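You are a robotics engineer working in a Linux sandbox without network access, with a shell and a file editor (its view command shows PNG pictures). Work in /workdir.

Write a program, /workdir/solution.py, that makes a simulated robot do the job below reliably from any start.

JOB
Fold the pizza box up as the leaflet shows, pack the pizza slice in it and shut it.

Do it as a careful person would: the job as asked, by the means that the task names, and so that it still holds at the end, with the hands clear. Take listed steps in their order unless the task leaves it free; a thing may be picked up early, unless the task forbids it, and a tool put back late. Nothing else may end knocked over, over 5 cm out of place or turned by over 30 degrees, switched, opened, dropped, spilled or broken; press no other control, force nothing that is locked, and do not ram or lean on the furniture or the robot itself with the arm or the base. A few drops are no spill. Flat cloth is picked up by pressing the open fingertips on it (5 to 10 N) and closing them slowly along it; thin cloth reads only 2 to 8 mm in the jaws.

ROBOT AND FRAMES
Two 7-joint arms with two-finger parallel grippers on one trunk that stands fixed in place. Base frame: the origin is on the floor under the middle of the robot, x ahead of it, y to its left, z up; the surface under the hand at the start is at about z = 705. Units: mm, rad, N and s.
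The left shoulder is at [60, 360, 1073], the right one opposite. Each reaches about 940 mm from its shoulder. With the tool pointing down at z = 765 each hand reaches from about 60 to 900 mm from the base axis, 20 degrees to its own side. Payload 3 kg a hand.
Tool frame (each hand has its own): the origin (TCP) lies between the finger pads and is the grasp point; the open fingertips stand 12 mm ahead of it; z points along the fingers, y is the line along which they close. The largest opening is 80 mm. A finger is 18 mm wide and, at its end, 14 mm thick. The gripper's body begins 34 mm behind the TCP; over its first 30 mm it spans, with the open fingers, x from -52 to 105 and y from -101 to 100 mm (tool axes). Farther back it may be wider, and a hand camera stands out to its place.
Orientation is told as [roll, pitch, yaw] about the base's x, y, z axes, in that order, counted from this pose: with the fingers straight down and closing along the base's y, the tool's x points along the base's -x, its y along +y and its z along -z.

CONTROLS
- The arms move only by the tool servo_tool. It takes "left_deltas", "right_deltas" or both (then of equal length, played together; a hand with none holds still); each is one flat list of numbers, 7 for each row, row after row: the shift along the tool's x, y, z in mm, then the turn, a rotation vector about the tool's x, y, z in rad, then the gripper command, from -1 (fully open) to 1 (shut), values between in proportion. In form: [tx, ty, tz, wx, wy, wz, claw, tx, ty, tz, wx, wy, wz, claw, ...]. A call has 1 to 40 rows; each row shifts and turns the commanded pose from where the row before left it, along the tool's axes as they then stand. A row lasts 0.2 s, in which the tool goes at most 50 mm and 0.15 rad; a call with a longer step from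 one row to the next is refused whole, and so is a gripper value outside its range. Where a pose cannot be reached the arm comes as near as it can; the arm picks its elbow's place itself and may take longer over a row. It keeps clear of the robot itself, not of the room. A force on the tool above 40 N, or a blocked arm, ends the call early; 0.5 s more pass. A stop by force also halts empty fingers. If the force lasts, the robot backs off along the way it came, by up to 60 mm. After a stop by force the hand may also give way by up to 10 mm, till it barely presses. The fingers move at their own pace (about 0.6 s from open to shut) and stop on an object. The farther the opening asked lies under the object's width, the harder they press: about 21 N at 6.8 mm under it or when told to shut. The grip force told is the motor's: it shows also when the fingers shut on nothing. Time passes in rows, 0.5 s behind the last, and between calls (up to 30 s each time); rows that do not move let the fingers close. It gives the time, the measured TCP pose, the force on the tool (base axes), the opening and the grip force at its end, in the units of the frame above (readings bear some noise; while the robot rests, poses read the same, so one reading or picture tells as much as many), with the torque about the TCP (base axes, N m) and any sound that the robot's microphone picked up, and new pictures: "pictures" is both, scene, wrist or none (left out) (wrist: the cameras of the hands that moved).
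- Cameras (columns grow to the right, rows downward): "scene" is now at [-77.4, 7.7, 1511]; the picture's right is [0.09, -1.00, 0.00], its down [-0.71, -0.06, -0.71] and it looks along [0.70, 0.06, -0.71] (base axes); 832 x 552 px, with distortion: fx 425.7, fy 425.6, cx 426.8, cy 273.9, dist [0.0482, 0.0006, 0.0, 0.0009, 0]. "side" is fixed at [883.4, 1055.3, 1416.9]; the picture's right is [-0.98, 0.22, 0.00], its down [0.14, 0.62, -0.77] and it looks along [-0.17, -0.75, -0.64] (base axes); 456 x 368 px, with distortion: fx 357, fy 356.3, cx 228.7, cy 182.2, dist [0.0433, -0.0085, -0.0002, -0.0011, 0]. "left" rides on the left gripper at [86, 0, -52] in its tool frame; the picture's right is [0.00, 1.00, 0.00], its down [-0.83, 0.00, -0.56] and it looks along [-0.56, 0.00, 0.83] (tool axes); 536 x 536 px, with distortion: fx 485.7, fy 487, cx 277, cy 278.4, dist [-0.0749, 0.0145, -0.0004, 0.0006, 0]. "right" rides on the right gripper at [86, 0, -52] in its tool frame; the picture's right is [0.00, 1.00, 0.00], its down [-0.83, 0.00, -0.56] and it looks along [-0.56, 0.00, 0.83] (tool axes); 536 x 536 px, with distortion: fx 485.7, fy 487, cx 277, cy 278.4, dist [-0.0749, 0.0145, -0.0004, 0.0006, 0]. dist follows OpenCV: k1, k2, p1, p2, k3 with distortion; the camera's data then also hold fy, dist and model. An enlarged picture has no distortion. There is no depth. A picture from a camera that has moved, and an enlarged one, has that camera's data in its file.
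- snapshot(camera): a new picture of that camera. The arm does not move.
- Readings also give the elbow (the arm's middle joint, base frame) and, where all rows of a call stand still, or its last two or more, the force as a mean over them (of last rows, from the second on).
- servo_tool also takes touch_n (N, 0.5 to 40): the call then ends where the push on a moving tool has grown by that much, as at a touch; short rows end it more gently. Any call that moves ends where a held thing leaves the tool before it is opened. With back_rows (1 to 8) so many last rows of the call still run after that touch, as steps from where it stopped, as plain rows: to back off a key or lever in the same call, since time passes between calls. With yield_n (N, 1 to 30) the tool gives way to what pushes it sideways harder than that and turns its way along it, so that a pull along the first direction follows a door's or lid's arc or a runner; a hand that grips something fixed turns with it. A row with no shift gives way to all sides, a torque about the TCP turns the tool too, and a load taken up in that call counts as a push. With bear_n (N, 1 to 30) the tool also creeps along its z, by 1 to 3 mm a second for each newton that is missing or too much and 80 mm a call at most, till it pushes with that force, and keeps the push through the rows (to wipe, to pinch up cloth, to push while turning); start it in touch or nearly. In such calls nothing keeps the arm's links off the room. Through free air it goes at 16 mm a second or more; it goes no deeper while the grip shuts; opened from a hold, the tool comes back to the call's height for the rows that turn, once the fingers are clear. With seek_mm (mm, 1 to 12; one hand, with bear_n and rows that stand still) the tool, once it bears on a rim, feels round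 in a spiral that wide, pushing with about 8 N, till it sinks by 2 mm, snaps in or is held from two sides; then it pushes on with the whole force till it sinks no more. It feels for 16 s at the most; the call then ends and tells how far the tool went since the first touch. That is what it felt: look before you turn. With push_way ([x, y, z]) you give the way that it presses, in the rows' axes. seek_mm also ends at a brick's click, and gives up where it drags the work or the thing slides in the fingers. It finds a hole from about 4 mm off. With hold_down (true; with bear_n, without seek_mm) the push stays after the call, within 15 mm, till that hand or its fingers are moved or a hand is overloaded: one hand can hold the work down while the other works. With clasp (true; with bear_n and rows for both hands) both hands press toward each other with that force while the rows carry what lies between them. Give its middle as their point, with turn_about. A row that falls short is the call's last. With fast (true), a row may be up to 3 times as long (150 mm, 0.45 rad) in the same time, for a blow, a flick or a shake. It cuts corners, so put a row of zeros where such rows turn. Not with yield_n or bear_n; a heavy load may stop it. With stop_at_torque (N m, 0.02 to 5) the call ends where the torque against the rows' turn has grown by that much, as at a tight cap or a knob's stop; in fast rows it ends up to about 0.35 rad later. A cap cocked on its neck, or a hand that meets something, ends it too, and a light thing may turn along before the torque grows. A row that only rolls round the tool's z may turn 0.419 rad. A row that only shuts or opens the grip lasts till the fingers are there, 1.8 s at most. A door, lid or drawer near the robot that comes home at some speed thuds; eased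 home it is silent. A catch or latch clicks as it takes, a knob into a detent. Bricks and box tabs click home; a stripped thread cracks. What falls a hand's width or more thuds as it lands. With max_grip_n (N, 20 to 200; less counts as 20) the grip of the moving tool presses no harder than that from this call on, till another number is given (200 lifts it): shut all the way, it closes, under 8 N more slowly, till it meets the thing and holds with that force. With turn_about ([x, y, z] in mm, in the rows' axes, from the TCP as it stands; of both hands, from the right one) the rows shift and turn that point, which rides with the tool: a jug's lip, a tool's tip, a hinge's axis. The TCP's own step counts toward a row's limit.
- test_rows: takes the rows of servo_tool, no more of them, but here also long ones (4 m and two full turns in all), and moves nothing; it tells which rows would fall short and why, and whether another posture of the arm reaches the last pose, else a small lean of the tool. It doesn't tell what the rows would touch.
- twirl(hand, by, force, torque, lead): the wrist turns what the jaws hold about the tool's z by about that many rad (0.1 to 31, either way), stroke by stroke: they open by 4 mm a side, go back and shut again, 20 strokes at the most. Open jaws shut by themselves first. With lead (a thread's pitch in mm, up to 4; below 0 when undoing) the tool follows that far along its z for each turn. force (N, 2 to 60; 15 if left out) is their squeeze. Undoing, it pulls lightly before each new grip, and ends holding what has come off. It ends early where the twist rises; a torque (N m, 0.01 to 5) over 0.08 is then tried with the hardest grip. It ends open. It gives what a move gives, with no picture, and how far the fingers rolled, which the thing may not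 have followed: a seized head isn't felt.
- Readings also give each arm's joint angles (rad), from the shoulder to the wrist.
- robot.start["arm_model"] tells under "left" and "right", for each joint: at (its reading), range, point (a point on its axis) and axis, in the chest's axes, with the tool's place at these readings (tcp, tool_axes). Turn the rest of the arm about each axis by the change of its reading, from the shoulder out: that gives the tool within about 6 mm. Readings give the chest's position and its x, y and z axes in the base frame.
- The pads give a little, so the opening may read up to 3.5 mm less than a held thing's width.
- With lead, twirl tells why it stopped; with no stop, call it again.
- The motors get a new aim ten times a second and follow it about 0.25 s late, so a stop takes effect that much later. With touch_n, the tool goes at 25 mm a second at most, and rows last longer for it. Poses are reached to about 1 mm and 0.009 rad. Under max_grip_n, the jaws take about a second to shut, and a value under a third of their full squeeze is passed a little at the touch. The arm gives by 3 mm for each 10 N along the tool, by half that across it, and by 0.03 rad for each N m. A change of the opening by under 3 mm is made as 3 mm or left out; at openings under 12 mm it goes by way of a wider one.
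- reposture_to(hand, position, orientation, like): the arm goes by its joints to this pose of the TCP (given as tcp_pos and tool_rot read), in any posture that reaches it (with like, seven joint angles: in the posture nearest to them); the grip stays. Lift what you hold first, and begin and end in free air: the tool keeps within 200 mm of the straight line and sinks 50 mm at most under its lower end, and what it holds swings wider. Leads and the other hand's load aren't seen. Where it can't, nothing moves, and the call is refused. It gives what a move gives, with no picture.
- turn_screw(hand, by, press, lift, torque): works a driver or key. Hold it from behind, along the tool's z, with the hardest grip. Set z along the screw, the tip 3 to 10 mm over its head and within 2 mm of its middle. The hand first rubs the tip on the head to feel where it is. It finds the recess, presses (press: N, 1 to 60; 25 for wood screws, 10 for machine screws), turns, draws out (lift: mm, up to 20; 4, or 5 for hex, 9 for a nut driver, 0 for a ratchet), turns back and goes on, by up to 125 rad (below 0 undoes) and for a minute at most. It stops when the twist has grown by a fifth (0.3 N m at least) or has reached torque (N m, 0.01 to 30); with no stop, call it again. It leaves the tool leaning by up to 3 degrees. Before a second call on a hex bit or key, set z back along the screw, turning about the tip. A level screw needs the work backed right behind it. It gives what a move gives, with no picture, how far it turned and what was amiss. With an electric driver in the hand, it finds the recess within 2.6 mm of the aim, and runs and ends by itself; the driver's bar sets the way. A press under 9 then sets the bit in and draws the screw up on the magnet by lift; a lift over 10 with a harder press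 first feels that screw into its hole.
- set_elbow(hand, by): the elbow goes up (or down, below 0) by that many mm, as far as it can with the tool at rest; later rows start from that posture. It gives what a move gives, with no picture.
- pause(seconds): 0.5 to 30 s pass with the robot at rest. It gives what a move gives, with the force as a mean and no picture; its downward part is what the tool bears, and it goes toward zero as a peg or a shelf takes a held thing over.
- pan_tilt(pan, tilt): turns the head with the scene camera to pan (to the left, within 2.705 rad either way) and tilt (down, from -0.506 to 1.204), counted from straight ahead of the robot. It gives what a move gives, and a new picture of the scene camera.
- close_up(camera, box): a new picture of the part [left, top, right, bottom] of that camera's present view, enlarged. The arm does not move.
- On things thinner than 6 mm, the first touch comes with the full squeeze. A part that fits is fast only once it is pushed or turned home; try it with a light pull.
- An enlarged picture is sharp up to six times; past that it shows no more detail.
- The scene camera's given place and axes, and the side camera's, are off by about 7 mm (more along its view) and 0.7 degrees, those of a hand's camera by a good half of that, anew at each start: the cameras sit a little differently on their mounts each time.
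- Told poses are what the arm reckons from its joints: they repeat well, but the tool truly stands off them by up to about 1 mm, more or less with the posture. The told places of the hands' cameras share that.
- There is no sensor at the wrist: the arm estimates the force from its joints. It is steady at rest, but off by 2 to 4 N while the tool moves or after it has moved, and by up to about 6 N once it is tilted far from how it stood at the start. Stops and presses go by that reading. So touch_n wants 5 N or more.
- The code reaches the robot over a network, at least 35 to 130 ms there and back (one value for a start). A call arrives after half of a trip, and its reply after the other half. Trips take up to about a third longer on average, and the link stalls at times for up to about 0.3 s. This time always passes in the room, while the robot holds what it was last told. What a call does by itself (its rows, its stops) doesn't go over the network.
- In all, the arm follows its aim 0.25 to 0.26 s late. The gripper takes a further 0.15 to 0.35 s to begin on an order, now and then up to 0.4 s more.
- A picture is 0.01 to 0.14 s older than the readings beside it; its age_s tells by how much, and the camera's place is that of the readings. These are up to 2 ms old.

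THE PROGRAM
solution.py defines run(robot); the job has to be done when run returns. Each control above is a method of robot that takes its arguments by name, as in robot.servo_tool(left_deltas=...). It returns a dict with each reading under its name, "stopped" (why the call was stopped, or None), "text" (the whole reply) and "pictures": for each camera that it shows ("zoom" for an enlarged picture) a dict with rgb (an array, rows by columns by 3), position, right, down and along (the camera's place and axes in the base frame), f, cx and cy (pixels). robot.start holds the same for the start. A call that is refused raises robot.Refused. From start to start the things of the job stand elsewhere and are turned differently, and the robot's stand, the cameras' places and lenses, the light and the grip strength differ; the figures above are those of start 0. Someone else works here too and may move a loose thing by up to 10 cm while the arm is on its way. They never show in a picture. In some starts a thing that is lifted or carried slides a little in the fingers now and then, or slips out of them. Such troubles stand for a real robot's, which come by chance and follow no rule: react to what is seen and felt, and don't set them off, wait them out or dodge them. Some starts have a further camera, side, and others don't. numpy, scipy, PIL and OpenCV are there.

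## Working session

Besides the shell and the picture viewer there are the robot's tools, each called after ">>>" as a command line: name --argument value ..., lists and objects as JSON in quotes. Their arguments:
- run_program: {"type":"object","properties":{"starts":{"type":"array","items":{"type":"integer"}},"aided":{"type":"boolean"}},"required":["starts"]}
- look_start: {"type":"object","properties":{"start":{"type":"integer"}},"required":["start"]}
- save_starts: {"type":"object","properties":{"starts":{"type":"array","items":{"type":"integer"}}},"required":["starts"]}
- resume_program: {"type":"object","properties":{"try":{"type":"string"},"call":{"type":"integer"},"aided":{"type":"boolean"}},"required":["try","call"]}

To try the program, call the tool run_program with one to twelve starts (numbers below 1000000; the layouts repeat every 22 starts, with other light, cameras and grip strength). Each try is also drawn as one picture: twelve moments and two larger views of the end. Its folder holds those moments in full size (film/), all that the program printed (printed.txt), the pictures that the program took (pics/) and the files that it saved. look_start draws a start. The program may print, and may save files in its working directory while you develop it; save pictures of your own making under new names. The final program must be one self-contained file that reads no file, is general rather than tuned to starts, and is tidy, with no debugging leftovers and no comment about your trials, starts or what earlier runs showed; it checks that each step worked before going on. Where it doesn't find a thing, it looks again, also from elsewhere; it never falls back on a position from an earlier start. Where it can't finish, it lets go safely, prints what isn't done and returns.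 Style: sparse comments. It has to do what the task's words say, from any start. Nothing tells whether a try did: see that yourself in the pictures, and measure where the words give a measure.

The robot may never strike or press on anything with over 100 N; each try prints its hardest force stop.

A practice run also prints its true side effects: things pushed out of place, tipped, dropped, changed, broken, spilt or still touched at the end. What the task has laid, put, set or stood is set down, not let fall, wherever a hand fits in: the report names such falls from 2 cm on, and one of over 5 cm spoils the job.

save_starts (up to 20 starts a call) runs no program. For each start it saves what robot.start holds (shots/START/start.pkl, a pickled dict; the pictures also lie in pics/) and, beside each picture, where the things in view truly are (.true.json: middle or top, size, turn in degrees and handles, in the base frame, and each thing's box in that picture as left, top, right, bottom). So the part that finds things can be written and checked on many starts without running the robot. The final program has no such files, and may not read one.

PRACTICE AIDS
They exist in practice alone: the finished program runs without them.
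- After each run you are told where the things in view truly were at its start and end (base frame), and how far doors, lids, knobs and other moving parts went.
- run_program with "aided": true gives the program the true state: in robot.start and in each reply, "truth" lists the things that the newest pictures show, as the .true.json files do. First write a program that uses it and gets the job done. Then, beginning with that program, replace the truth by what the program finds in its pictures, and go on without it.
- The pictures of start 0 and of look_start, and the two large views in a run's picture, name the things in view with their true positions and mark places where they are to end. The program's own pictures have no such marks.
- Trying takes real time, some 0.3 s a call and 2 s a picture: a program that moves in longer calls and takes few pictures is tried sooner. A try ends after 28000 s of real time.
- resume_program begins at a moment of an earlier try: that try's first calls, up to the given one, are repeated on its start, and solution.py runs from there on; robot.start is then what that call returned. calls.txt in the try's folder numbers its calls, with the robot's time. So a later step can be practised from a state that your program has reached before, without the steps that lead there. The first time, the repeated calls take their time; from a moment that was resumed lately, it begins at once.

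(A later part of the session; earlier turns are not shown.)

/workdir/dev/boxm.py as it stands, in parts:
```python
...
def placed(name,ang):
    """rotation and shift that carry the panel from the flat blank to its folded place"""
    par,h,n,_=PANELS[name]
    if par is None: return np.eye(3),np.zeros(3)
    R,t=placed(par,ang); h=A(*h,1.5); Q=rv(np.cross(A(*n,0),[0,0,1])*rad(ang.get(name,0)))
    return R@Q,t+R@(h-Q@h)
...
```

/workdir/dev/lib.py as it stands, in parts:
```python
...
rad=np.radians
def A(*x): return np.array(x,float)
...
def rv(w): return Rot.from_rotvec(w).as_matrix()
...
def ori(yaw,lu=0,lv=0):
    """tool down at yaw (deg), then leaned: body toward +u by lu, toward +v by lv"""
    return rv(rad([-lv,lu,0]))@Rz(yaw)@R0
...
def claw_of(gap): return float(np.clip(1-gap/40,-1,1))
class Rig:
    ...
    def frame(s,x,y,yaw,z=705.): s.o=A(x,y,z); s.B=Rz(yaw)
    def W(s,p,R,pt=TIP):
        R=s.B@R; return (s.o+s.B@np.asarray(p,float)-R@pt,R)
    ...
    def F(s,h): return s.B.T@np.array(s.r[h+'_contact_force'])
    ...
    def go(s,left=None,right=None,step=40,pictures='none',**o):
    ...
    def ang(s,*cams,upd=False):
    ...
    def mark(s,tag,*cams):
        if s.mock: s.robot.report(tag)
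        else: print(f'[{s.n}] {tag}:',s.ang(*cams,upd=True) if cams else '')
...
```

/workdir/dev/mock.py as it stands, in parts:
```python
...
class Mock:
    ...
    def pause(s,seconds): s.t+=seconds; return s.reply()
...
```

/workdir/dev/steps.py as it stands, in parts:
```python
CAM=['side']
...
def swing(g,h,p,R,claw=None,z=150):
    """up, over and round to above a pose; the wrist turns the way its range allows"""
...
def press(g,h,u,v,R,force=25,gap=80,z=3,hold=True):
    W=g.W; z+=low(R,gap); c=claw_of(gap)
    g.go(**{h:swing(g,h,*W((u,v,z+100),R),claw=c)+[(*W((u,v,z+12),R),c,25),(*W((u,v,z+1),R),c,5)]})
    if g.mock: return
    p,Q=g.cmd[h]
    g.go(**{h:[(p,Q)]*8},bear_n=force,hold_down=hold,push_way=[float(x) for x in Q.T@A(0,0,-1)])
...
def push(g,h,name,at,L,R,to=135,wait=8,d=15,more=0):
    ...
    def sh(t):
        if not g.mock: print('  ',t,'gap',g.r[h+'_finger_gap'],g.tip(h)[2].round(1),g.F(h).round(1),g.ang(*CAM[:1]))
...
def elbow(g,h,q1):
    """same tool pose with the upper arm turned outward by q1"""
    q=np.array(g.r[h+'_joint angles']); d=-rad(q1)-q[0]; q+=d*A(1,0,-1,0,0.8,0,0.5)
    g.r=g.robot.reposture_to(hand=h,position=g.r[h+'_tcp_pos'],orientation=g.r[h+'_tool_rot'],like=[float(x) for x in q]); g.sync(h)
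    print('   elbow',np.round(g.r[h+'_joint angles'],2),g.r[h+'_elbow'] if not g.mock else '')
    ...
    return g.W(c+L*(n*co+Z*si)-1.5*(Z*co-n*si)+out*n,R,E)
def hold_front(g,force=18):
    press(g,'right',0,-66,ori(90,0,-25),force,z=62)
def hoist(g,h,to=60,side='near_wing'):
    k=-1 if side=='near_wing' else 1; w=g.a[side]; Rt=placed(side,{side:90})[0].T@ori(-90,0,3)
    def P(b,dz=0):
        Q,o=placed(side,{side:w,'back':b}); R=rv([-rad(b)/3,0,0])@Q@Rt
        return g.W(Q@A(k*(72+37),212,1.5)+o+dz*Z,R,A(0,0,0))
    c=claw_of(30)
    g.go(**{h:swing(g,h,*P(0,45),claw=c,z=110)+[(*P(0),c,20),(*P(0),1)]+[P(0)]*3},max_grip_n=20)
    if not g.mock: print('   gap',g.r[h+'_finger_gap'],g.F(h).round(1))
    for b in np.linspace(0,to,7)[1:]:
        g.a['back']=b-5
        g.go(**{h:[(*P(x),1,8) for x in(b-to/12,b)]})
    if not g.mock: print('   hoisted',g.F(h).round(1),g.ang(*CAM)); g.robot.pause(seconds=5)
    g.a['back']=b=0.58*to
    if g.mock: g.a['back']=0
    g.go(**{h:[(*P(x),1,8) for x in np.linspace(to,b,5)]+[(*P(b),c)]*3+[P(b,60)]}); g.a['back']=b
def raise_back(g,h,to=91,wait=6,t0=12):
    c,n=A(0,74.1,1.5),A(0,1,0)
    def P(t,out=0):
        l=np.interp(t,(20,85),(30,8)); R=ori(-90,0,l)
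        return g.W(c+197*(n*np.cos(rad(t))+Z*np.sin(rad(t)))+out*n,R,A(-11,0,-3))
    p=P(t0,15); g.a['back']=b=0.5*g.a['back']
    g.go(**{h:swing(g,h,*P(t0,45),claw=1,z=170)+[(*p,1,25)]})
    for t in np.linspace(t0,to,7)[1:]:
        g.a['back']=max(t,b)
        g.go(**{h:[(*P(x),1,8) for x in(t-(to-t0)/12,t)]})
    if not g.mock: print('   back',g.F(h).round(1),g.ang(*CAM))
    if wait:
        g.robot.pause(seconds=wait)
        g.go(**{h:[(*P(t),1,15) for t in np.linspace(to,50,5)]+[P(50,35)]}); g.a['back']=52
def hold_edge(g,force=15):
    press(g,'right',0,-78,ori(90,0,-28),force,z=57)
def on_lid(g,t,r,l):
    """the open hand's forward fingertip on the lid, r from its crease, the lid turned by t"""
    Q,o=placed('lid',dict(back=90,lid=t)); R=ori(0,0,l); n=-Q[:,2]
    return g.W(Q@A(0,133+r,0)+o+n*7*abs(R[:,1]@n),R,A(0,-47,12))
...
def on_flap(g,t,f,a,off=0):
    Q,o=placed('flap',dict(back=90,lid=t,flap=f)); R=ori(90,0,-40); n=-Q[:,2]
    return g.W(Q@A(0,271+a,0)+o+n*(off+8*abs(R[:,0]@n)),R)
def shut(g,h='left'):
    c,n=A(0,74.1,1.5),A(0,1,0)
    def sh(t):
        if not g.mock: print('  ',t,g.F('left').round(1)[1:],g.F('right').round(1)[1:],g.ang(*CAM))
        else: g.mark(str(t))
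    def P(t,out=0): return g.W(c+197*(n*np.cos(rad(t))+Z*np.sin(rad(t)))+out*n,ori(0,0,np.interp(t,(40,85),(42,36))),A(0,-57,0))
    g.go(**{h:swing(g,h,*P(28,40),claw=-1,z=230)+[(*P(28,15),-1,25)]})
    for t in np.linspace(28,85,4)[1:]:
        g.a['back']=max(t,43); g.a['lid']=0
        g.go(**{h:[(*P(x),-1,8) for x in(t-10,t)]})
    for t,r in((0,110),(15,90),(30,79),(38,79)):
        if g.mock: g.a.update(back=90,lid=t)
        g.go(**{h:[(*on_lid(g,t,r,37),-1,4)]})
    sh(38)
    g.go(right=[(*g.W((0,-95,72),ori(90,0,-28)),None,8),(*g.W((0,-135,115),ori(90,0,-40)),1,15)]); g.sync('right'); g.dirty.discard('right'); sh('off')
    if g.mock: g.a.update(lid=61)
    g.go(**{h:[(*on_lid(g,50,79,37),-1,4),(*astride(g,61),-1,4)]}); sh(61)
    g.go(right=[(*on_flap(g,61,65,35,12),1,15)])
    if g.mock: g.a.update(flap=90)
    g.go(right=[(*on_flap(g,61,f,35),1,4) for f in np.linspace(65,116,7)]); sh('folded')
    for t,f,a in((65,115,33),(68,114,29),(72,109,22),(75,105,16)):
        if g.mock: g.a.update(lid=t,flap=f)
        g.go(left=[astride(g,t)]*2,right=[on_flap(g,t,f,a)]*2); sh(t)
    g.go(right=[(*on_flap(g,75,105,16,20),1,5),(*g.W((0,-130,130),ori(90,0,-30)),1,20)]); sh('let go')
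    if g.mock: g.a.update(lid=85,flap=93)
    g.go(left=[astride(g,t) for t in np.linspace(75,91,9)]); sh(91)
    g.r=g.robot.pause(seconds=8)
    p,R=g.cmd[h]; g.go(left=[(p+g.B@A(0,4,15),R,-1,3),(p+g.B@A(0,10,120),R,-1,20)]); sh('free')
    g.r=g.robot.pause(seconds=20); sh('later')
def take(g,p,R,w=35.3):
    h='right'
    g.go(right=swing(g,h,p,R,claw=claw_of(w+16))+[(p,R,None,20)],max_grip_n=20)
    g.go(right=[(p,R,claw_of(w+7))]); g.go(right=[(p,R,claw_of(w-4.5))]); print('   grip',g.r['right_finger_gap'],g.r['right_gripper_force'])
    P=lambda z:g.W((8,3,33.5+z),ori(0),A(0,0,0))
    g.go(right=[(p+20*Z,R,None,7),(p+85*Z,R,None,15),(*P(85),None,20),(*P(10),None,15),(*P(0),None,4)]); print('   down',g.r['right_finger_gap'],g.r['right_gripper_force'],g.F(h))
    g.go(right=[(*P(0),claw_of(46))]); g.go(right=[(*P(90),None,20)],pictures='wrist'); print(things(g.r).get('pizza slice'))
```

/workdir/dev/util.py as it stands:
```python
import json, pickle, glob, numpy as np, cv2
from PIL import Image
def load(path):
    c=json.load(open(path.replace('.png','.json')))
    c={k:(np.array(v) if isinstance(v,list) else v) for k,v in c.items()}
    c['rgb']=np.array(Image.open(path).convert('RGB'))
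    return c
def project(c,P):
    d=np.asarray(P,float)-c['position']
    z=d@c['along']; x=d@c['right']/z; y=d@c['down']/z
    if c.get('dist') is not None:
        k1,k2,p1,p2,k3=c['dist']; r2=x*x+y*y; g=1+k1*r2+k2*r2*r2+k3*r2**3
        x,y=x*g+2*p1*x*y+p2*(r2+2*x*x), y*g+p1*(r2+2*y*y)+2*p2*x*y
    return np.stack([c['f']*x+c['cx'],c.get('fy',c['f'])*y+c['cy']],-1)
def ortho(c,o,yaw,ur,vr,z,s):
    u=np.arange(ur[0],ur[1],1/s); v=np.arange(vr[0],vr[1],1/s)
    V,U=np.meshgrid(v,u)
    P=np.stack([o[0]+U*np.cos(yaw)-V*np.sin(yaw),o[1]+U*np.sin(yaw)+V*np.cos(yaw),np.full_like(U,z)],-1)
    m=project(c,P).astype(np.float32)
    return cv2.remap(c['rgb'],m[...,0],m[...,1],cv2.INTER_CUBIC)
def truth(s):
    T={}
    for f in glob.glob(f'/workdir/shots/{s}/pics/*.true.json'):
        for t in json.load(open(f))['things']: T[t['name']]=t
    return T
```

```bash
cd /workdir
ls runs/041_start0/pics | grep png | tr '\n' ' '; cat dev/crop.py
```

```text
318_scene.png 319_side.png 320_scene.png 323_side.png 324_scene.png 327_side.png 328_scene.png 334_side.png 335_scene.png 344_side.png 345_scene.png 348_side.png 349_scene.png 358_side.png 359_scene.png 362_side.png 363_scene.png 372_right.png 373_side.png 374_scene.png 378_side.png 379_scene.png 389_side.png 390_scene.png 392_side.png 393_scene.png 395_side.png 396_scene.png 399_side.png 400_scene.png 402_side.png 403_scene.png 405_side.png 406_scene.png 408_side.png 409_scene.png 411_side.png 412_scene.png 414_side.png 415_scene.png 417_side.png 418_scene.png 421_side.png 422_scene.png 424_side.png 425_scene.png import sys,glob; sys.path.insert(0,'/workdir/dev')
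from util import *
run=sys.argv[1]; P=[float(x) for x in sys.argv[2].split(',')]; half=float(sys.argv[3]); out=[]
for n in sys.argv[4:]:
    f=glob.glob(f'/workdir/runs/{run}*/pics/{n}*.png')[0]; c=load(f); m=project(c,P); r=half*c['f']/((np.array(P)-c['position'])@c['along']); s=200/r
    out.append(cv2.warpAffine(c['rgb'],np.array([[s,0,200-s*m[0]],[0,s,200-s*m[1]]]),(400,400),flags=cv2.INTER_CUBIC))
while len(out)%min(3,len(out)): out.append(out[0]*0)
k=min(3,len(out)); Image.fromarray(np.vstack([np.hstack(out[i:i+k]) for i in range(0,len(out),k)])).save('/tmp/c.png')
```

View /workdir/runs/041_start0/film.png

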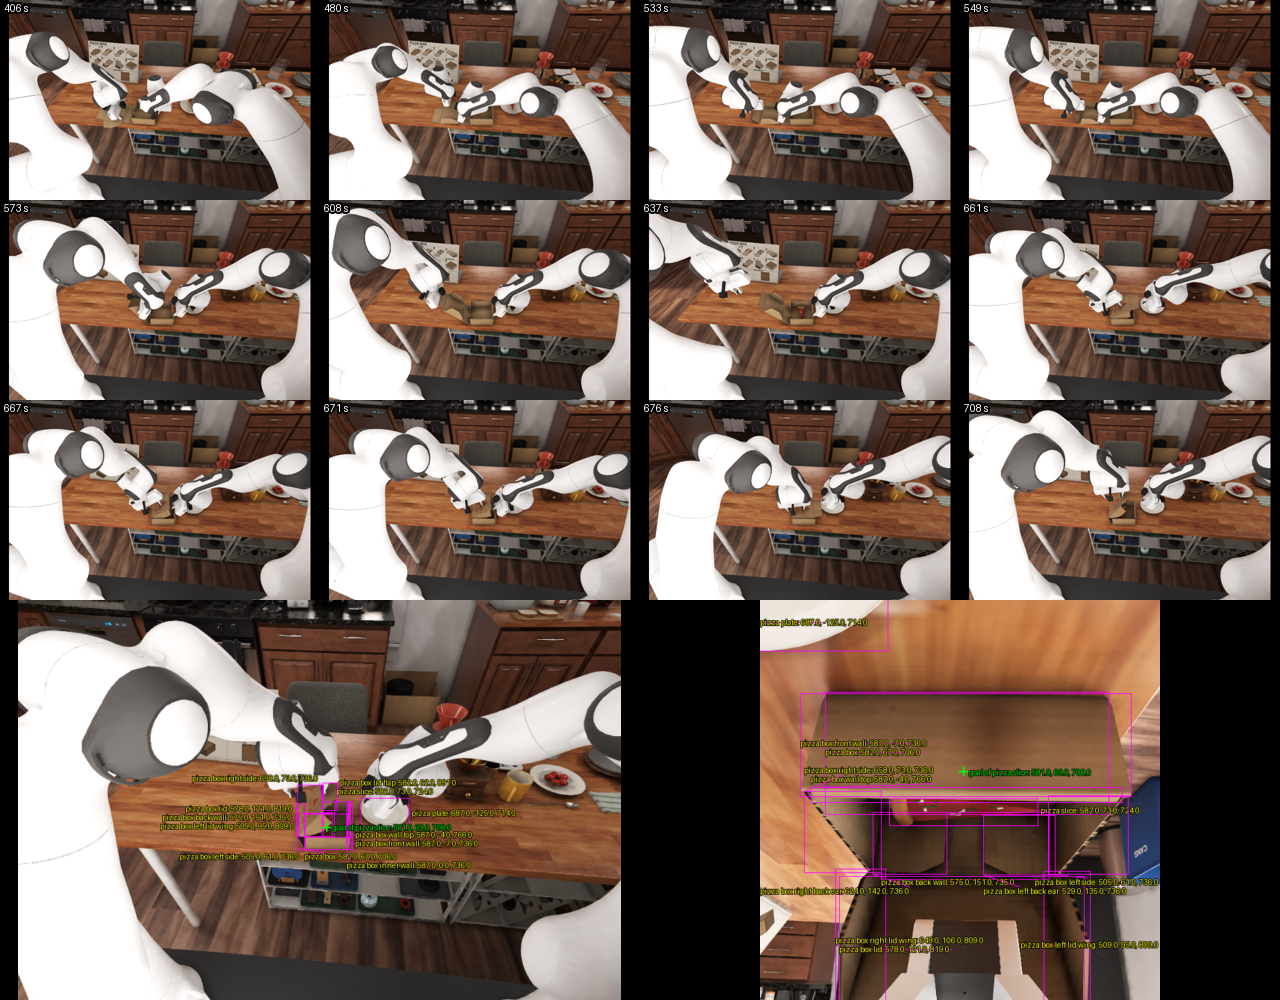

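```bash
cd /workdir; python3 dev/crop.py 041 570,130,820 170 349_scene 359_scene 363_scene 396_scene 400_scene 415_scene
```

```text
(no output)
```

View /tmp/c.png

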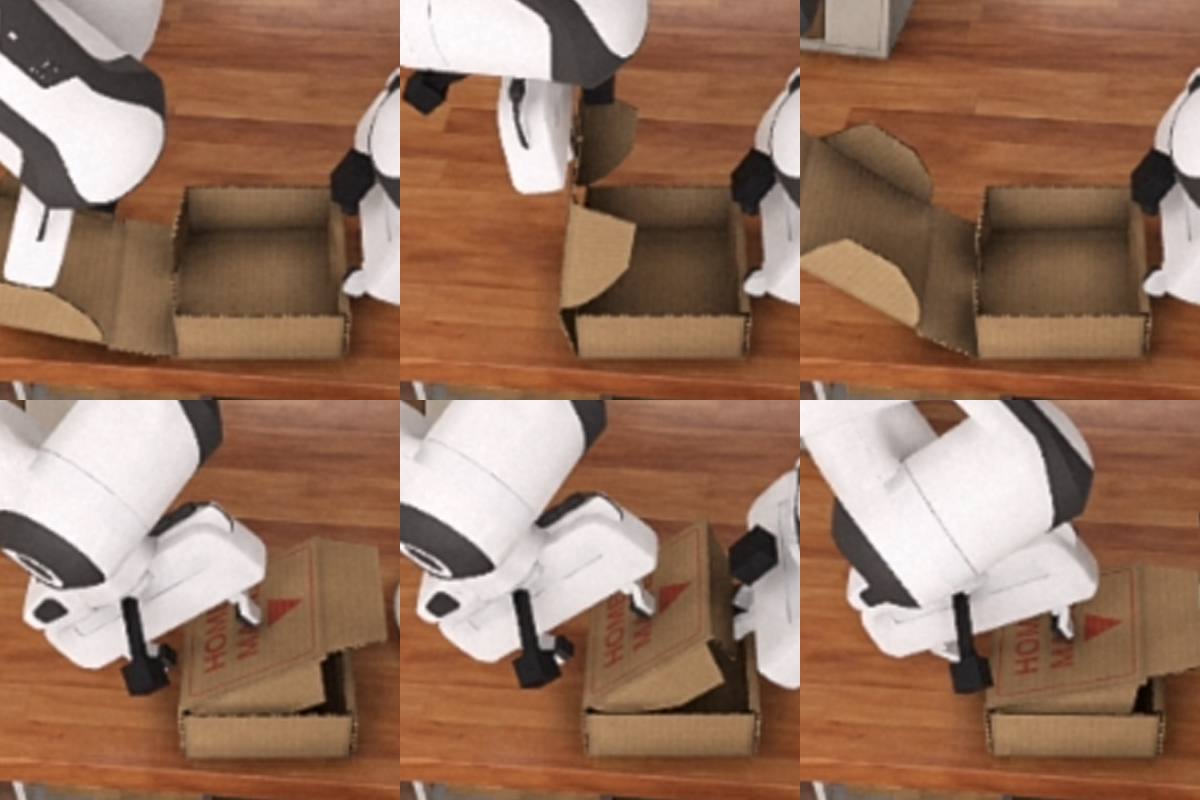

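```bash
cd /workdir
python3 - <<'E'
s=open('dev/steps.py').read()
i=s.index('def hoist'); j=s.index('def hold_edge')
s=s[:i]+'''def hoist(g,h,to=75):
    f=g.a['flap']; Rt=placed('flap',dict(flap=90))[0].T@ori(0)
    def P(b,dz=0):
        Q,o=placed('flap',dict(back=b,lid=b/12,flap=f-b/8))
        return g.W(Q@A(0,271+36+dz,1.5)+o,Q@Rt,A(0,0,0))
    c=claw_of(30)
    g.go(**{h:swing(g,h,*P(0,45),claw=c,z=130)+[(*P(0,45),c,30),(*P(0),c,15),(*P(0),1)]+[P(0)]*3},max_grip_n=20)
    if not g.mock: print('   gap',g.r[h+'_finger_gap'],g.F(h).round(1))
    for b in np.linspace(0,to,7)[1:]:
        g.a['back']=b
        g.go(**{h:[(*P(x),1,8) for x in(b-to/12,b)]})
    if not g.mock: print('   hoisted',g.F(h).round(1),g.ang(*CAM)); g.robot.pause(seconds=6)
    g.a['back']=b=0.48*to
    g.go(**{h:[(*P(x),1,10) for x in np.linspace(to,b,5)]+[(*P(b),c)]+[P(b,45)]})
'''+s[j:]
s=s.replace("(*g.W((0,-135,115),ori(90,0,-40)),1,15)","(*g.W((0,-135,115),ori(90,0,-40)),1,15),g.W((0,-130,140),ori(90,0,-40))")
s=s.replace("on_flap(g,61,65,35,12)","on_flap(g,61,52,35,10)").replace("np.linspace(65,116,7)","np.linspace(52,116,8)")
open('dev/steps.py','w').write(s)
E
cat > dev/e19.py <<'E'
def run(robot):
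    g=Rig(robot); CAM[:]=['side','scene']; h='right'
    if g.mock:
        g.frame(578,81,5); g.a.update(near=89,far=89,near_front=90,near_back=81,far_front=90,far_back=81,front=90,top=90,inner=90,near_wing=95,far_wing=95,flap=32)
        swing(g,'left',*g.W((-50,250,150),ori(-90))); elbow(g,'left',55); press(g,'right',0,152,ori(90,0,-25),24,gap=44)
    g.mark('x',*CAM)
    push(g,'left','flap',0,49.5,ori(-90,0,10),115,6,d=12); g.mark('push',*CAM)
    g.dirty|={'right'}
    swing(g,'left',*g.W((0,320,150),ori(-90)))
    hold_edge(g); g.mark('hold',*CAM)
    hoist(g,'left'); g.mark('hoist',*CAM)
    if g.mock: g.a.update(back=34,lid=9)
    swing(g,'left',*g.W((0,330,250),ori(0,0,20)),z=250)
    take(g,A(690,-124.7,740),ori(2)); g.mark('packed',*CAM)
    hold_edge(g); g.mark('hold',*CAM)
    shut(g)
E
dev/mk steps e19; python3 dev/mock.py 0
```

```text
   elbow [-0.96  0.19  0.99  2.57 -0.34  0.5  -1.16] 
x              arms=17(15-15) rbox=8(cam/base) rtab=11
push           rbox=8(cam/base) rtab=11
hold           plate=21 rbox=8(cam/base) rtab=11
hoist          **arms=1(8-7) **lbox=-14(body/flap) plate=21
   grip 30.799999999999997 0.1
   down 30.799999999999997 0.1 [0. 0. 0.]
{'name': 'pizza slice', 'centre': [682.0, -125.0, 726.0], 'size': [50.0, 103.0, 33.0], 'yaw': -88.0, 'tilt': 0, 'foot_top_z': [710.0, 743.0]}
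packed         **plate=-15 rbox=6(body/front)
hold           plate=21
38             lbox=13(body/flap) ltab=13 plate=21 rbox=8(block/flap)
off            plate=25 rbox=11(block/flap)
61             
folded         
65             plate=27
68             arms=35(lbody) plate=26
72             arms=32(lbody) plate=25
75             arms=30(lbody) plate=24
let go         plate=18
91             
free           
later          
t 143.60000000000008
```

>>> resume_program --try "035_start0" --call 271 --aided true

```text
start 0: the program ran to its end; ended at 691 s after 94 calls; force stops 6, the hardest at 54 N; side effects: none; picture: runs/042_start0/film.png
truly, at the start (base frame, mm): pizza box middle [685.0, 222.0, 706.0], turned 1.0 degrees; pizza slice middle [682.0, -125.0, 726.0], turned -88.0 degrees; pizza box inside top [685.0, 224.0, 708.0], turned 1.0 degrees; pizza box left back ear middle [578.0, 321.0, 706.0], turned to 0.0 degrees (shut 90.0, open 0.0); pizza box left lid wing middle [588.0, 426.0, 706.0], turned to 0.0 degrees (shut 90.0, open 0.0); pizza box left side middle [579.0, 221.0, 706.0], turned to -0.0 degrees (shut 90.0, open 0.0); pizza box back wall middle [684.0, 326.0, 706.0], turned to -0.0 degrees (shut 90.0, open 0.0); pizza box lid middle [682.0, 424.0, 706.0], turned to 0.0 degrees (shut 90.0, open 0.0); pizza box left front ear middle [581.0, 120.0, 706.0], turned to -0.0 degrees (shut 90.0, open 0.0); pizza box lid flap middle [681.0, 518.0, 706.0], turned to 0.0 degrees (shut 90.0, open 0.0); pizza plate middle [687.0, -125.0, 714.0], turned -88.0 degrees; pizza box right back ear middle [790.0, 324.0, 706.0], turned to 0.0 degrees (shut 90.0, open 0.0); pizza box front wall middle [687.0, 118.0, 706.0],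 turned to -0.0 degrees (shut 90.0, open 0.0); pizza box right lid wing middle [776.0, 429.0, 706.0], turned to 0.0 degrees (shut 90.0, open 0.0); pizza box inner wall middle [688.0, 53.0, 706.0], turned to -0.0 degrees (shut 90.0, open 0.0); pizza box right side middle [791.0, 224.0, 706.0], turned to -0.0 degrees (shut 90.0, open 0.0)
truly, at the end (base frame, mm): pizza box middle [586.0, 48.0, 706.0], turned 5.0 degrees; pizza slice middle [585.0, 51.0, 724.0], turned -84.0 degrees; pizza box inside top [586.0, 50.0, 708.0], turned 5.0 degrees; pizza box wall top middle [592.0, -23.0, 766.0], turned to 90.1 degrees (shut 90.0, open 0.0); pizza box lid flap middle [572.0, 213.0, 860.0], turned to 65.3 degrees (shut 90.0, open 0.0); pizza box front wall middle [593.0, -26.0, 736.0], turned to 89.5 degrees (shut 90.0, open 0.0); pizza box inner wall middle [592.0, -19.0, 736.0], turned to 89.2 degrees (shut 90.0, open 0.0); pizza box right lid wing middle [644.0, 192.0, 789.0], turned to 94.5 degrees (shut 90.0, open 0.0); pizza box left lid wing middle [505.0, 180.0, 789.0], turned to 94.6 degrees (shut 90.0, open 0.0); pizza box lid middle [573.0, 205.0, 778.0], turned to 62.2 degrees (shut 90.0, open 0.0); pizza box left side middle [510.0, 42.0, 736.0], turned to 89.3 degrees (shut 90.0, open 0.0); pizza box right side middle [663.0, 55.0, 736.0], turned to 89.3 degrees (shut 90.0, open 0.0); pizza plate middle [687.0, -125.0, 714.0], turned -88.0 degrees; pizza box right back ear middle [628.0, 127.0, 736.0], turned to 81.2 degrees (shut 90.0, open 0.0); pizza box left back ear middle [532.0, 119.0, 736.0], turned to 81.4 degrees (shut 90.0, open 0.0); pizza box back wall middle [577.0, 151.0, 710.0], turned to 6.8 degrees (shut 90.0, open 0.0)
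truly, parts that move: pizza box left back ear turns from 90 (shut) to 0 (open) degrees: 0 at the start, 0 to 121.8 on the way, 81.4 at the end; pizza box left lid wing turns from 90 (shut) to 0 (open) degrees: 0 at the start, 0 to 108.9 on the way, 94.6 at the end; pizza box left side turns from 90 (shut) to 0 (open) degrees: -0 at the start, -0 to 89.3 on the way, 89.3 at the end; pizza box back wall turns from 90 (shut) to 0 (open) degrees: -0 at the start, -0 to 27.6 on the way, 6.8 at the end; pizza box lid turns from 90 (shut) to 0 (open) degrees: 0 at the start, 0 to 110.5 on the way, 62.2 at the end; pizza box left front ear turns from 90 (shut) to 0 (open) degrees: -0 at the start, -0 to -0 on the way, -0 at the end; pizza box lid flap turns from 90 (shut) to 0 (open) degrees: 0 at the start, 0 to 119.8 on the way, 65.3 at the end; pizza box right back ear turns from 90 (shut) to 0 (open) degrees: 0 at the start, 0 to 121.8 on the way, 81.2 at the end
 pushed [ -0.4 263.3  33.3] [1.3 1.2 0.1] flap=120 @578,81,5
[8] push: flap=70 @578,81,5
[15] hold:  @577,80,5
   gap 2.9 [-0.2  0.5 -1.5]
   hoisted [ 2.8  1.4 -0.9] back=27 far_back=83 flap=45 lid=62 near_back=83 @577,84,6 tilt8
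[28] hoist: back=8 far_back=81 flap=57 lid=30 near_back=82 @577,86,5 tilt4
   grip 32.1 5.0
   down 31.5 3.3 [-1.09485945  0.10622043 -0.1       ]
{'name': 'pizza slice', 'centre': [576.0, 88.0, 724.0], 'size': [50.0, 103.0, 33.0], 'yaw': -84.0, 'tilt': 0, 'foot_top_z': [708.0, 741.0]}
[39] packed: lid=28 @577,86,5
[44] hold:  @577,86,5
   38 [20.8  4.2] [-14.2  16.5] back=1 far_back=104 flap=69 lid=101 near_back=104 @580,77,5
   off [2.  8.2] [-1.8  0. ] far_back=81 lid=98 near_back=81 @580,61,5
  ! 645.1 stopped in row 7 (left hand): the force on the tool passed its limit at 48 N (the readings are from after the stop); the commanded pose is now the measured one
   61 [-0.9  1.5] [-1.8 -0.6] far_back=99 lid=100 near_back=99 @583,55,5
   folded [-0.6  4.1] [-3.9  0.9]  @583,55,5
  ! 651.7 stopped in row 2 (left hand): the force on the tool passed its limit at 44 N (the readings are from after the stop); the commanded pose is now the measured one
   65 [-2.1  3.9] [-2.9  0.7] far_back=102 near_back=102 @585,53,5
  ! 652.8 stopped in row 2 (left hand): the force on the tool passed its limit at 40 N (the readings are from after the stop); the commanded pose is now the measured one
   68 [0.5 5. ] [-2.8 -1. ] far_back=106 far_wing=96 near_back=106 near_wing=97 @586,52,5
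  ! 653.8 stopped in row 2 (left hand): the force on the tool passed its limit at 54 N (the readings are from after the stop); the commanded pose is now the measured one
   72 [-1.5  1.3] [-4.  -1.1] far_back=116 far_wing=106 flap=66 lid=107 near_back=116 near_wing=106 @586,52,5
  ! 654.9 stopped in row 2 (left hand): the force on the tool passed its limit at 50 N (the readings are from after the stop); the commanded pose is now the measured one
   75 [-0.9  3.3] [-2.7 -0.1] far_back=120 far_wing=108 lid=110 near_back=120 near_wing=108 @586,52,4
   let go [-0.9  4.2] [-3.   0.2]  @586,52,4
  ! 658.6 stopped in row 3 (left hand): the force on the tool passed its limit at 44 N (the readings are from after the stop); the commanded pose is now the measured one
   91 [0.3 2.7] [-2.4  0.9] far_back=122 near_back=122 @586,53,4
   free [-1.6 -0.9] [-2.4  0.7] back=7 far_back=81 far_wing=94 lid=62 near_back=81 near_wing=95 @586,48,5
   later [-1.5 -0.9] [-2.5  0.7]  @586,48,5
```

```bash
cd /workdir
python3 - <<'E'
s=open('dev/steps.py').read()
i=s.index('def hold_front'); j=s.index('def on_lid')
s=s[:i]+'''def hold_front(g,force=18):
    press(g,'right',72,-66,ori(90,0,-28),force,z=62)
def hoist(g,h,to=55,side='near_wing'):
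    w=g.a[side]; Rt=placed(side,{side:90})[0].T@ori(-90,0,3)
    def P(b,dz=0):
        Q,o=placed(side,{side:w-b/8,'back':b}); R=rv([-rad(b)/3,0,0])@Q@Rt
        return g.W(Q@A(-(72+37+dz),212,1.5)+o,R,A(0,0,0))
    c=claw_of(30)
    g.go(**{h:swing(g,h,*P(0,45),claw=c,z=110)+[(*P(0,45),c,30),(*P(0),c,20),(*P(0),1)]+[P(0)]*3},max_grip_n=20)
    if not g.mock: print('   gap',g.r[h+'_finger_gap'],g.F(h).round(1))
    for b in np.linspace(0,to,7)[1:]:
        g.a['back']=b
        g.go(**{h:[(*P(x),1,8) for x in(b-to/12,b)]})
    if not g.mock: print('   hoisted',g.F(h).round(1),g.ang(*CAM)); g.robot.pause(seconds=5)
    g.a['back']=b=0.4*to
    g.go(**{h:[(*P(x),1,8) for x in np.linspace(to,b,5)]+[(*P(b),c)]+[P(b,50)]})
def raise_back(g,h,to=91,wait=6,t0=11):
    c,n=A(82,74.1,1.5),A(0,1,0)
    def P(t,out=0):
        R=ori(-90,0,np.interp(t,(20,85),(30,20)))
        return g.W(c+197*(n*np.cos(rad(t))+Z*np.sin(rad(t)))+out*n,R,A(-11,0,0))
    g.a['back']=b=18
    g.go(**{h:swing(g,h,*P(t0,50),claw=-1,z=170)+[(*P(t0,50),-1,25),(*P(t0,12),-1,12)]})
    for t in np.linspace(t0,to,7)[1:]:
        g.a['back']=max(t,b)
        g.go(**{h:[(*P(x),-1,8) for x in(t-(to-t0)/12,t)]})
    if not g.mock: print('   back',g.F(h).round(1),g.ang(*CAM))
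    g.robot.pause(seconds=wait); g.a['back']=35
    if g.mock: g.a['back']=0
    g.go(**{h:[(*P(t),-1,15) for t in np.linspace(to,38,5)]+[P(36,40)]}); g.a['back']=40
'''+s[j:]
s=s.replace("(*g.W((0,-95,72),ori(90,0,-28)),None,8),(*g.W((0,-135,115),ori(90,0,-40)),1,15),g.W((0,-130,140),ori(90,0,-40))","(*g.W((72,-74,76),ori(90,0,-28)),None,5),(*g.W((72,-125,100),ori(90,0,-35)),None,15),(*g.W((0,-135,140),ori(90,0,-40)),1,20)")
s=s.replace("(30,79),(38,79)","(30,79),(43,79)").replace("sh(38)","sh(43)\n    if not g.mock and g.true.get('back',90)<80: return").replace("on_lid(g,50,79,37)","on_lid(g,52,79,37)")
open('dev/steps.py','w').write(s)
E
cat > dev/e19.py <<'E'
def run(robot):
    g=Rig(robot); CAM[:]=['side','scene']; h='right'
    if g.mock:
        g.frame(578,81,5); g.a.update(near=89,far=89,near_front=90,near_back=81,far_front=90,far_back=81,front=90,top=90,inner=90,near_wing=95,far_wing=95,flap=70)
        swing(g,'left',*g.W((-50,250,150),ori(-90))); elbow(g,'left',55); press(g,'right',0,152,ori(90,0,-25),24,gap=44)
    g.mark('x',*CAM)
    g.dirty|={'right'}
    swing(g,'left',*g.W((-30,280,150),ori(-90)))
    hold_front(g); g.mark('hold',*CAM)
    hoist(g,'left'); g.mark('hoist',*CAM)
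    raise_back(g,'left'); g.mark('back',*CAM)
    if g.mock: g.a.update(back=34,lid=9)
    swing(g,'left',*g.W((0,330,250),ori(0,0,20)),z=250)
    take(g,A(690,-124.7,740),ori(2)); g.mark('packed',*CAM)
    hold_front(g); g.mark('hold',*CAM)
    shut(g)
E
dev/mk steps e19; python3 dev/mock.py 0; sed -n '272,282p' runs/042_start0/calls.txt | tr '\n' ' '
```

```text
   elbow [-0.96  0.19  0.99  2.57 -0.34  0.5  -1.16] 
x              arms=17(15-15) rbox=8(cam/base) rtab=11
hold           arms=35(15-15) plate=26 rbox=8(cam/base) rtab=11
hoist          arms=27(11-8) **lbox=-5(body/near_wing) plate=26
back           lbox=6(block/flap) ltab=17 plate=26
   grip 30.799999999999997 0.1
   down 30.799999999999997 0.1 [0. 0. 0.]
{'name': 'pizza slice', 'centre': [682.0, -125.0, 726.0], 'size': [50.0, 103.0, 33.0], 'yaw': -88.0, 'tilt': 0, 'foot_top_z': [710.0, 743.0]}
packed         **plate=-15 rbox=6(body/front)
hold           plate=26
43             lbox=14(body/flap) ltab=13 plate=26 **rbox=-4(block/flap)
off            **rbox=-4(block/flap)
61             
folded         
65             plate=27
68             arms=35(rblock) plate=26
72             arms=32(rblock) plate=25
75             arms=30(rblock) plate=24
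let go         plate=18
91             
free           
later          
t 152.6
272 533.0 s snapshot 273 533.1 s snapshot 274 536.6 s servo_tool 275 538.6 s servo_tool 276 542.7 s servo_tool 277 542.8 s snapshot 278 542.8 s snapshot 279 549.4 s pause 280 552.7 s servo_tool 281 552.8 s snapshot 282 552.9 s snapshot 
```

```bash
cd /workdir; sed -i "s/press(g,'right',72,-66/press(g,'right',86,-66/; s/g.W((72,-74,76)/g.W((86,-74,76)/; s/g.W((72,-125,100)/g.W((86,-125,100)/; s/def hoist(g,h,to=55/def hoist(g,h,to=60/; s/A(82,74.1,1.5)/A(86,74.1,1.5)/" dev/steps.py; dev/mk steps e19; python3 dev/mock.py 0 | grep 'hoist\|back\|^43\|off'
```

```text
hoist          arms=16(11-8) **lbox=-7(body/near_wing) plate=26
back           lbox=7(body/flap) ltab=17 plate=26
43             lbox=14(body/flap) ltab=13 plate=26 rbox=9(block/flap)
off            rbox=9(block/flap)
```

>>> resume_program --try "042_start0" --call 280 --aided true

```text
start 0: the program ran to its end; ended at 713 s after 99 calls; force stops 0; side effects: none; picture: runs/043_start0/film.png
truly, at the start (base frame, mm): pizza box middle [685.0, 222.0, 706.0], turned 1.0 degrees; pizza slice middle [682.0, -125.0, 726.0], turned -88.0 degrees; pizza box inside top [685.0, 224.0, 708.0], turned 1.0 degrees; pizza box left back ear middle [578.0, 321.0, 706.0], turned to 0.0 degrees (shut 90.0, open 0.0); pizza box left lid wing middle [588.0, 426.0, 706.0], turned to 0.0 degrees (shut 90.0, open 0.0); pizza box left side middle [579.0, 221.0, 706.0], turned to -0.0 degrees (shut 90.0, open 0.0); pizza box back wall middle [684.0, 326.0, 706.0], turned to -0.0 degrees (shut 90.0, open 0.0); pizza box lid middle [682.0, 424.0, 706.0], turned to 0.0 degrees (shut 90.0, open 0.0); pizza box left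 front ear middle [581.0, 120.0, 706.0], turned to -0.0 degrees (shut 90.0, open 0.0); pizza box lid flap middle [681.0, 518.0, 706.0], turned to 0.0 degrees (shut 90.0, open 0.0); pizza plate middle [687.0, -125.0, 714.0], turned -88.0 degrees; pizza box right back ear middle [790.0, 324.0, 706.0], turned to 0.0 degrees (shut 90.0, open 0.0); pizza box front wall middle [687.0, 118.0, 706.0], turned to -0.0 degrees (shut 90.0, open 0.0); pizza box right lid wing middle [776.0, 429.0, 706.0], turned to 0.0 degrees (shut 90.0, open 0.0); pizza box inner wall middle [688.0, 53.0, 706.0], turned to -0.0 degrees (shut 90.0, open 0.0); pizza box right side middle [791.0, 224.0, 706.0], turned to -0.0 degrees (shut 90.0, open 0.0)
truly, at the end (base frame, mm): pizza box middle [578.0, 79.0, 706.0], turned 5.0 degrees; pizza box wall top middle [584.0, 8.0, 766.0], turned to 89.8 degrees (shut 90.0, open 0.0); pizza box front wall middle [584.0, 5.0, 736.0], turned to 89.5 degrees (shut 90.0, open 0.0); pizza box inner wall middle [584.0, 12.0, 736.0], turned to 89.5 degrees (shut 90.0, open 0.0); pizza box lid flap middle [583.0, 17.0, 739.0], turned to 87.0 degrees (shut 90.0, open 0.0); pizza box lid middle [577.0, 86.0, 765.0], turned to 92.9 degrees (shut 90.0, open 0.0); pizza box back wall middle [571.0, 154.0, 736.0], turned to 87.9 degrees (shut 90.0, open 0.0); pizza box right lid wing middle [648.0, 89.0, 742.0], turned to 94.1 degrees (shut 90.0, open 0.0); pizza box left lid wing middle [506.0, 77.0, 742.0], turned to 90.9 degrees (shut 90.0, open 0.0); pizza box left side middle [501.0, 72.0, 736.0], turned to 89.5 degrees (shut 90.0, open 0.0); pizza box right side middle [654.0, 86.0, 736.0], turned to 89.5 degrees (shut 90.0, open 0.0); pizza plate middle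 [687.0, -125.0, 714.0], turned -88.0 degrees; coffee mill drawer middle [818.0, -420.0, 737.0], slid to 0.0 (shut 0.0, open 75.0); hiding cup middle [678.0, -130.0, 414.0], turned 0.0 degrees
truly, parts that move: pizza box left back ear turns from 90 (shut) to 0 (open) degrees: 0 at the start, 0 to 90.2 on the way, 89.5 at the end; pizza box left lid wing turns from 90 (shut) to 0 (open) degrees: 0 at the start, 0 to 94.6 on the way, 90.9 at the end; pizza box left side turns from 90 (shut) to 0 (open) degrees: -0 at the start, -0 to 89.5 on the way, 89.5 at the end; pizza box back wall turns from 90 (shut) to 0 (open) degrees: -0 at the start, -0 to 90.4 on the way, 87.9 at the end; pizza box lid turns from 90 (shut) to 0 (open) degrees: 0 at the start, -0.3 to 92.9 on the way, 92.9 at the end; pizza box left front ear turns from 90 (shut) to 0 (open) degrees: -0 at the start, -0 to -0 on the way, -0 at the end; pizza box lid flap turns from 90 (shut) to 0 (open) degrees: 0 at the start, 0 to 119.8 on the way, 87 at the end; pizza box right back ear turns from 90 (shut) to 0 (open) degrees: 0 at the start, 0 to 90.2 on the way, 89.5 at the end
[0] x: far=89 far_back=81 far_wing=95 flap=70 front=90 inner=89 near=89 near_back=81 near_wing=95 top=90 @578,81,5
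[7] hold:  @577,81,5
   gap 2.9 [ 0.7 -0.7 -0.4]
   hoisted [-2.1  3.1 -0.5] back=50 far_back=87 lid=10 near_back=87 near_wing=87 @578,80,6 tilt2
[20] hoist: back=17 far_back=81 lid=6 near_back=81 near_wing=91 @579,82,5 tilt1
   back [-0.3 -0.4 -1.8] back=78 far_back=89 lid=19 near_back=89 @578,82,5 tilt1
[33] back: back=36 far_back=85 lid=8 near_back=85 @578,82,5
   grip 32.1 4.2
   down 31.5 3.1 [-0.38052513  0.23494813 -1.6       ]
{'name': 'pizza slice', 'centre': [579.0, 84.0, 724.0], 'size': [50.0, 103.0, 33.0], 'yaw': -84.0, 'tilt': 0, 'foot_top_z': [708.0, 741.0]}
[44] packed:  @578,82,5
[49] hold:  @578,82,5
   43 [ 0.5 -1. ] [-3.3 18.6] back=90 far_back=90 lid=43 near_back=90 @578,82,5
   off [-1.5  0.2] [-2.6 -0.2] lid=41 @578,78,5
   61 [-0.2  0.6] [-2.8  0.1] lid=59 @579,76,5
   folded [ 0.2 -0.7] [-5.5  0.9] back=85 flap=111 lid=67 @578,79,5
   65 [1.6 1.1] [-4.8  0.6] lid=70 @578,79,5
   68 [2.1 0.5] [-5.6 -0.5] flap=109 lid=73 @578,80,5
   72 [ 1.6 -0.3] [-6.5 -0.7] flap=99 lid=77 @578,80,5
   75 [0.1 0. ] [-5.1  0.4] back=87 flap=95 lid=80 @578,80,5
   let go [-1.3 -0.7] [-1.8  0.1]  @578,79,5
   91 [-0.3  1.6] [-1.9  0.4] back=89 flap=88 lid=92 @578,79,5
   free [-1.3 -1.4] [-2.4 -0.5]  @578,79,5
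   later [-1.1 -1.2] [-2.4 -0.5]  @578,79,5
```

```bash
cd /workdir
cp dev/steps.py dev/steps_ok043.py; python3 dev/crop.py 043 578,80,760 150 $(ls runs/043_start0/pics | grep 'scene.png' | tail -9 | sed -n '1p;2p;5p;6p;7p;9p' | sed 's/.png//')
```

```text
(no output)
```

View /tmp/c.png

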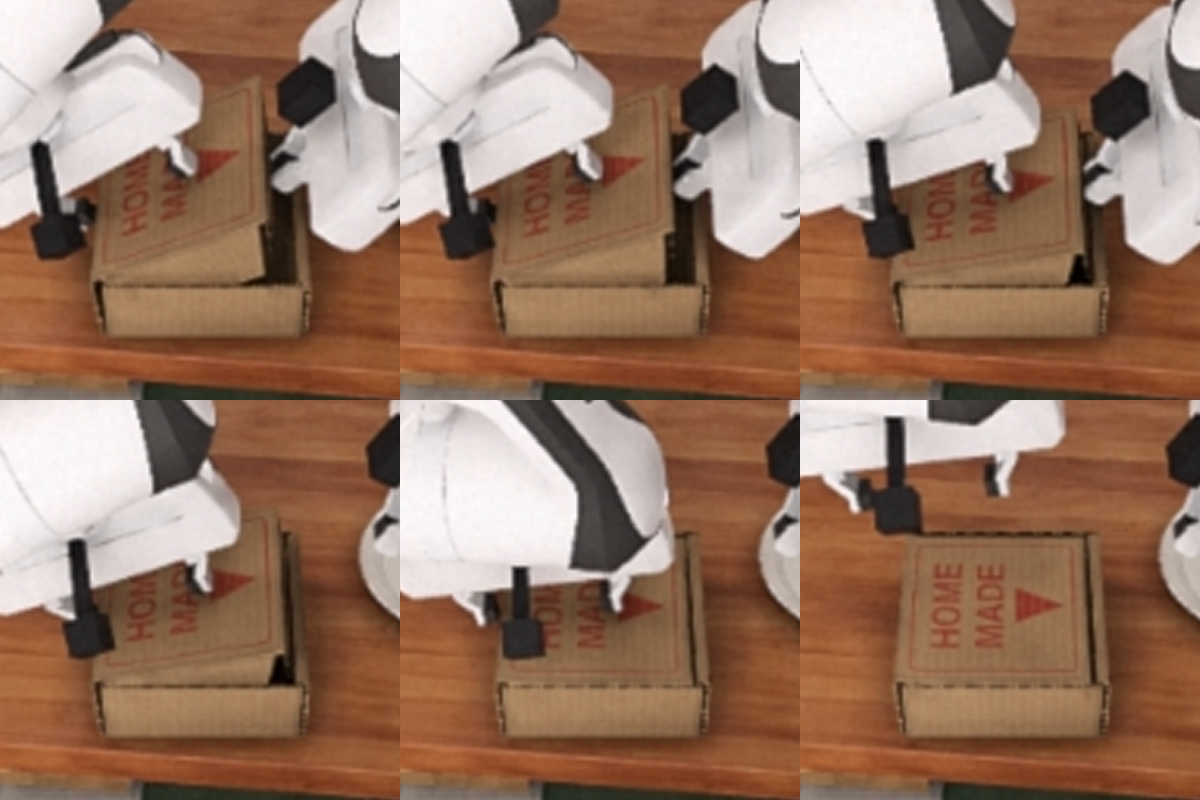

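```bash
cd /workdir; python3 - <<'E'
import numpy as np, cv2
from PIL import Image
rows=[]
for r in range(4):
    row=[]
    for c in range(6):
        s=r*6+c+8
        im=np.array(Image.open(f'shots/{s}/pics/000_left.png').convert('RGB')); row.append(cv2.resize(im,(250,250),interpolation=cv2.INTER_AREA))
    rows.append(np.hstack(row))
Image.fromarray(np.vstack(rows)).save('/tmp/c.png')
import pickle
for s in range(0,40,3):
    d=pickle.load(open(f'shots/{s}/start.pkl','rb')); p=d['pictures']['left']
    print(s,np.round(d['left_tcp_pos']),np.round(d['right_tcp_pos']),np.round(d['left_tool_rot'],1),p['rgb'].shape,round(p['f']),list(d['pictures']))
print({k:v for k,v in p.items() if k!='rgb'}); print(list(d))
E
```

```text
0 [ 539.  328. 1014.] [ 481.  -63. 1039.] [0. 0. 0.] (536, 536, 3) 486 ['scene', 'right', 'left', 'side']
3 [594. 323. 965.] [ 559. -179.  980.] [ 0. -0. -0.] (536, 536, 3) 486 ['scene', 'right', 'left', 'side']
6 [ 440.  350. 1003.] [ 609. -137. 1010.] [0. 0. 0.] (536, 536, 3) 486 ['scene', 'right', 'left', 'side']
9 [526. 319. 976.] [ 598. -215. 1021.] [0. 0. 0.] (536, 536, 3) 486 ['scene', 'right', 'left', 'side']
12 [535. 400. 941.] [483. -47. 939.] [0. 0. 0.] (536, 536, 3) 486 ['scene', 'right', 'left', 'side']
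15 [ 619.  284. 1039.] [ 547. -156. 1022.] [0. 0. 0.] (536, 536, 3) 486 ['scene', 'right', 'left', 'side']
18 [588. 324. 977.] [ 593. -253.  972.] [0. 0. 0.] (536, 536, 3) 486 ['scene', 'right', 'left', 'side']
21 [615. 258. 956.] [ 627. -204.  972.] [0. 0. 0.] (536, 536, 3) 486 ['scene', 'right', 'left', 'side']
24 [508. 249. 940.] [ 594. -208. 1010.] [ 0. -0.  0.] (536, 536, 3) 486 ['scene', 'right', 'left', 'side']
27 [486. 325. 972.] [ 608. -120.  955.] [ 0.  0. -0.] (536, 536, 3) 486 ['scene', 'right', 'left', 'side']
30 [ 608.  246. 1002.] [ 584. -235.  976.] [0. 0. 0.] (536, 536, 3) 486 ['scene', 'right', 'left', 'side']
33 [ 523.  245. 1039.] [ 659. -228.  951.] [ 0.  0. -0.] (536, 536, 3) 486 ['scene', 'right', 'left', 'side']
36 [ 590.  236. 1006.] [ 518. -250.  939.] [ 0.  0. -0.] (536, 536, 3) 486 ['scene', 'right', 'left', 'side']
39 [ 498.  279. 1026.] [ 670. -182.  947.] [0. 0. 0.] (536, 536, 3) 486 ['scene', 'right', 'left', 'side']
{'position': array([ 412.4,  279.6, 1078.6]), 'right': array([1.2e-03, 1.0e+00, 1.0e-04]), 'down': array([ 0.8272, -0.001 ,  0.5619]), 'along': array([ 5.619e-01, -7.000e-04, -8.272e-01]), 'f': 485.7, 'cx': 277.0, 'cy': 278.4, 'fy': 487.0, 'dist': array([-0.0749,  0.0145, -0.0004,  0.0006,  0.    ]), 'model': 'radial', 'age_s': 0.045}
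['stopped', 'text', 't', 'left_tcp_pos', 'left_tool_rot', 'left_contact_force', 'left_wrist_torque', 'left_finger_gap', 'left_gripper_force', 'left_joint angles', 'left_elbow', 'right_tcp_pos', 'right_tool_rot', 'right_contact_force', 'right_wrist_torque', 'right_finger_gap', 'right_gripper_force', 'right_joint angles', 'right_elbow', 'chest position', 'chest axes', 'pictures', 'arm_model']
```

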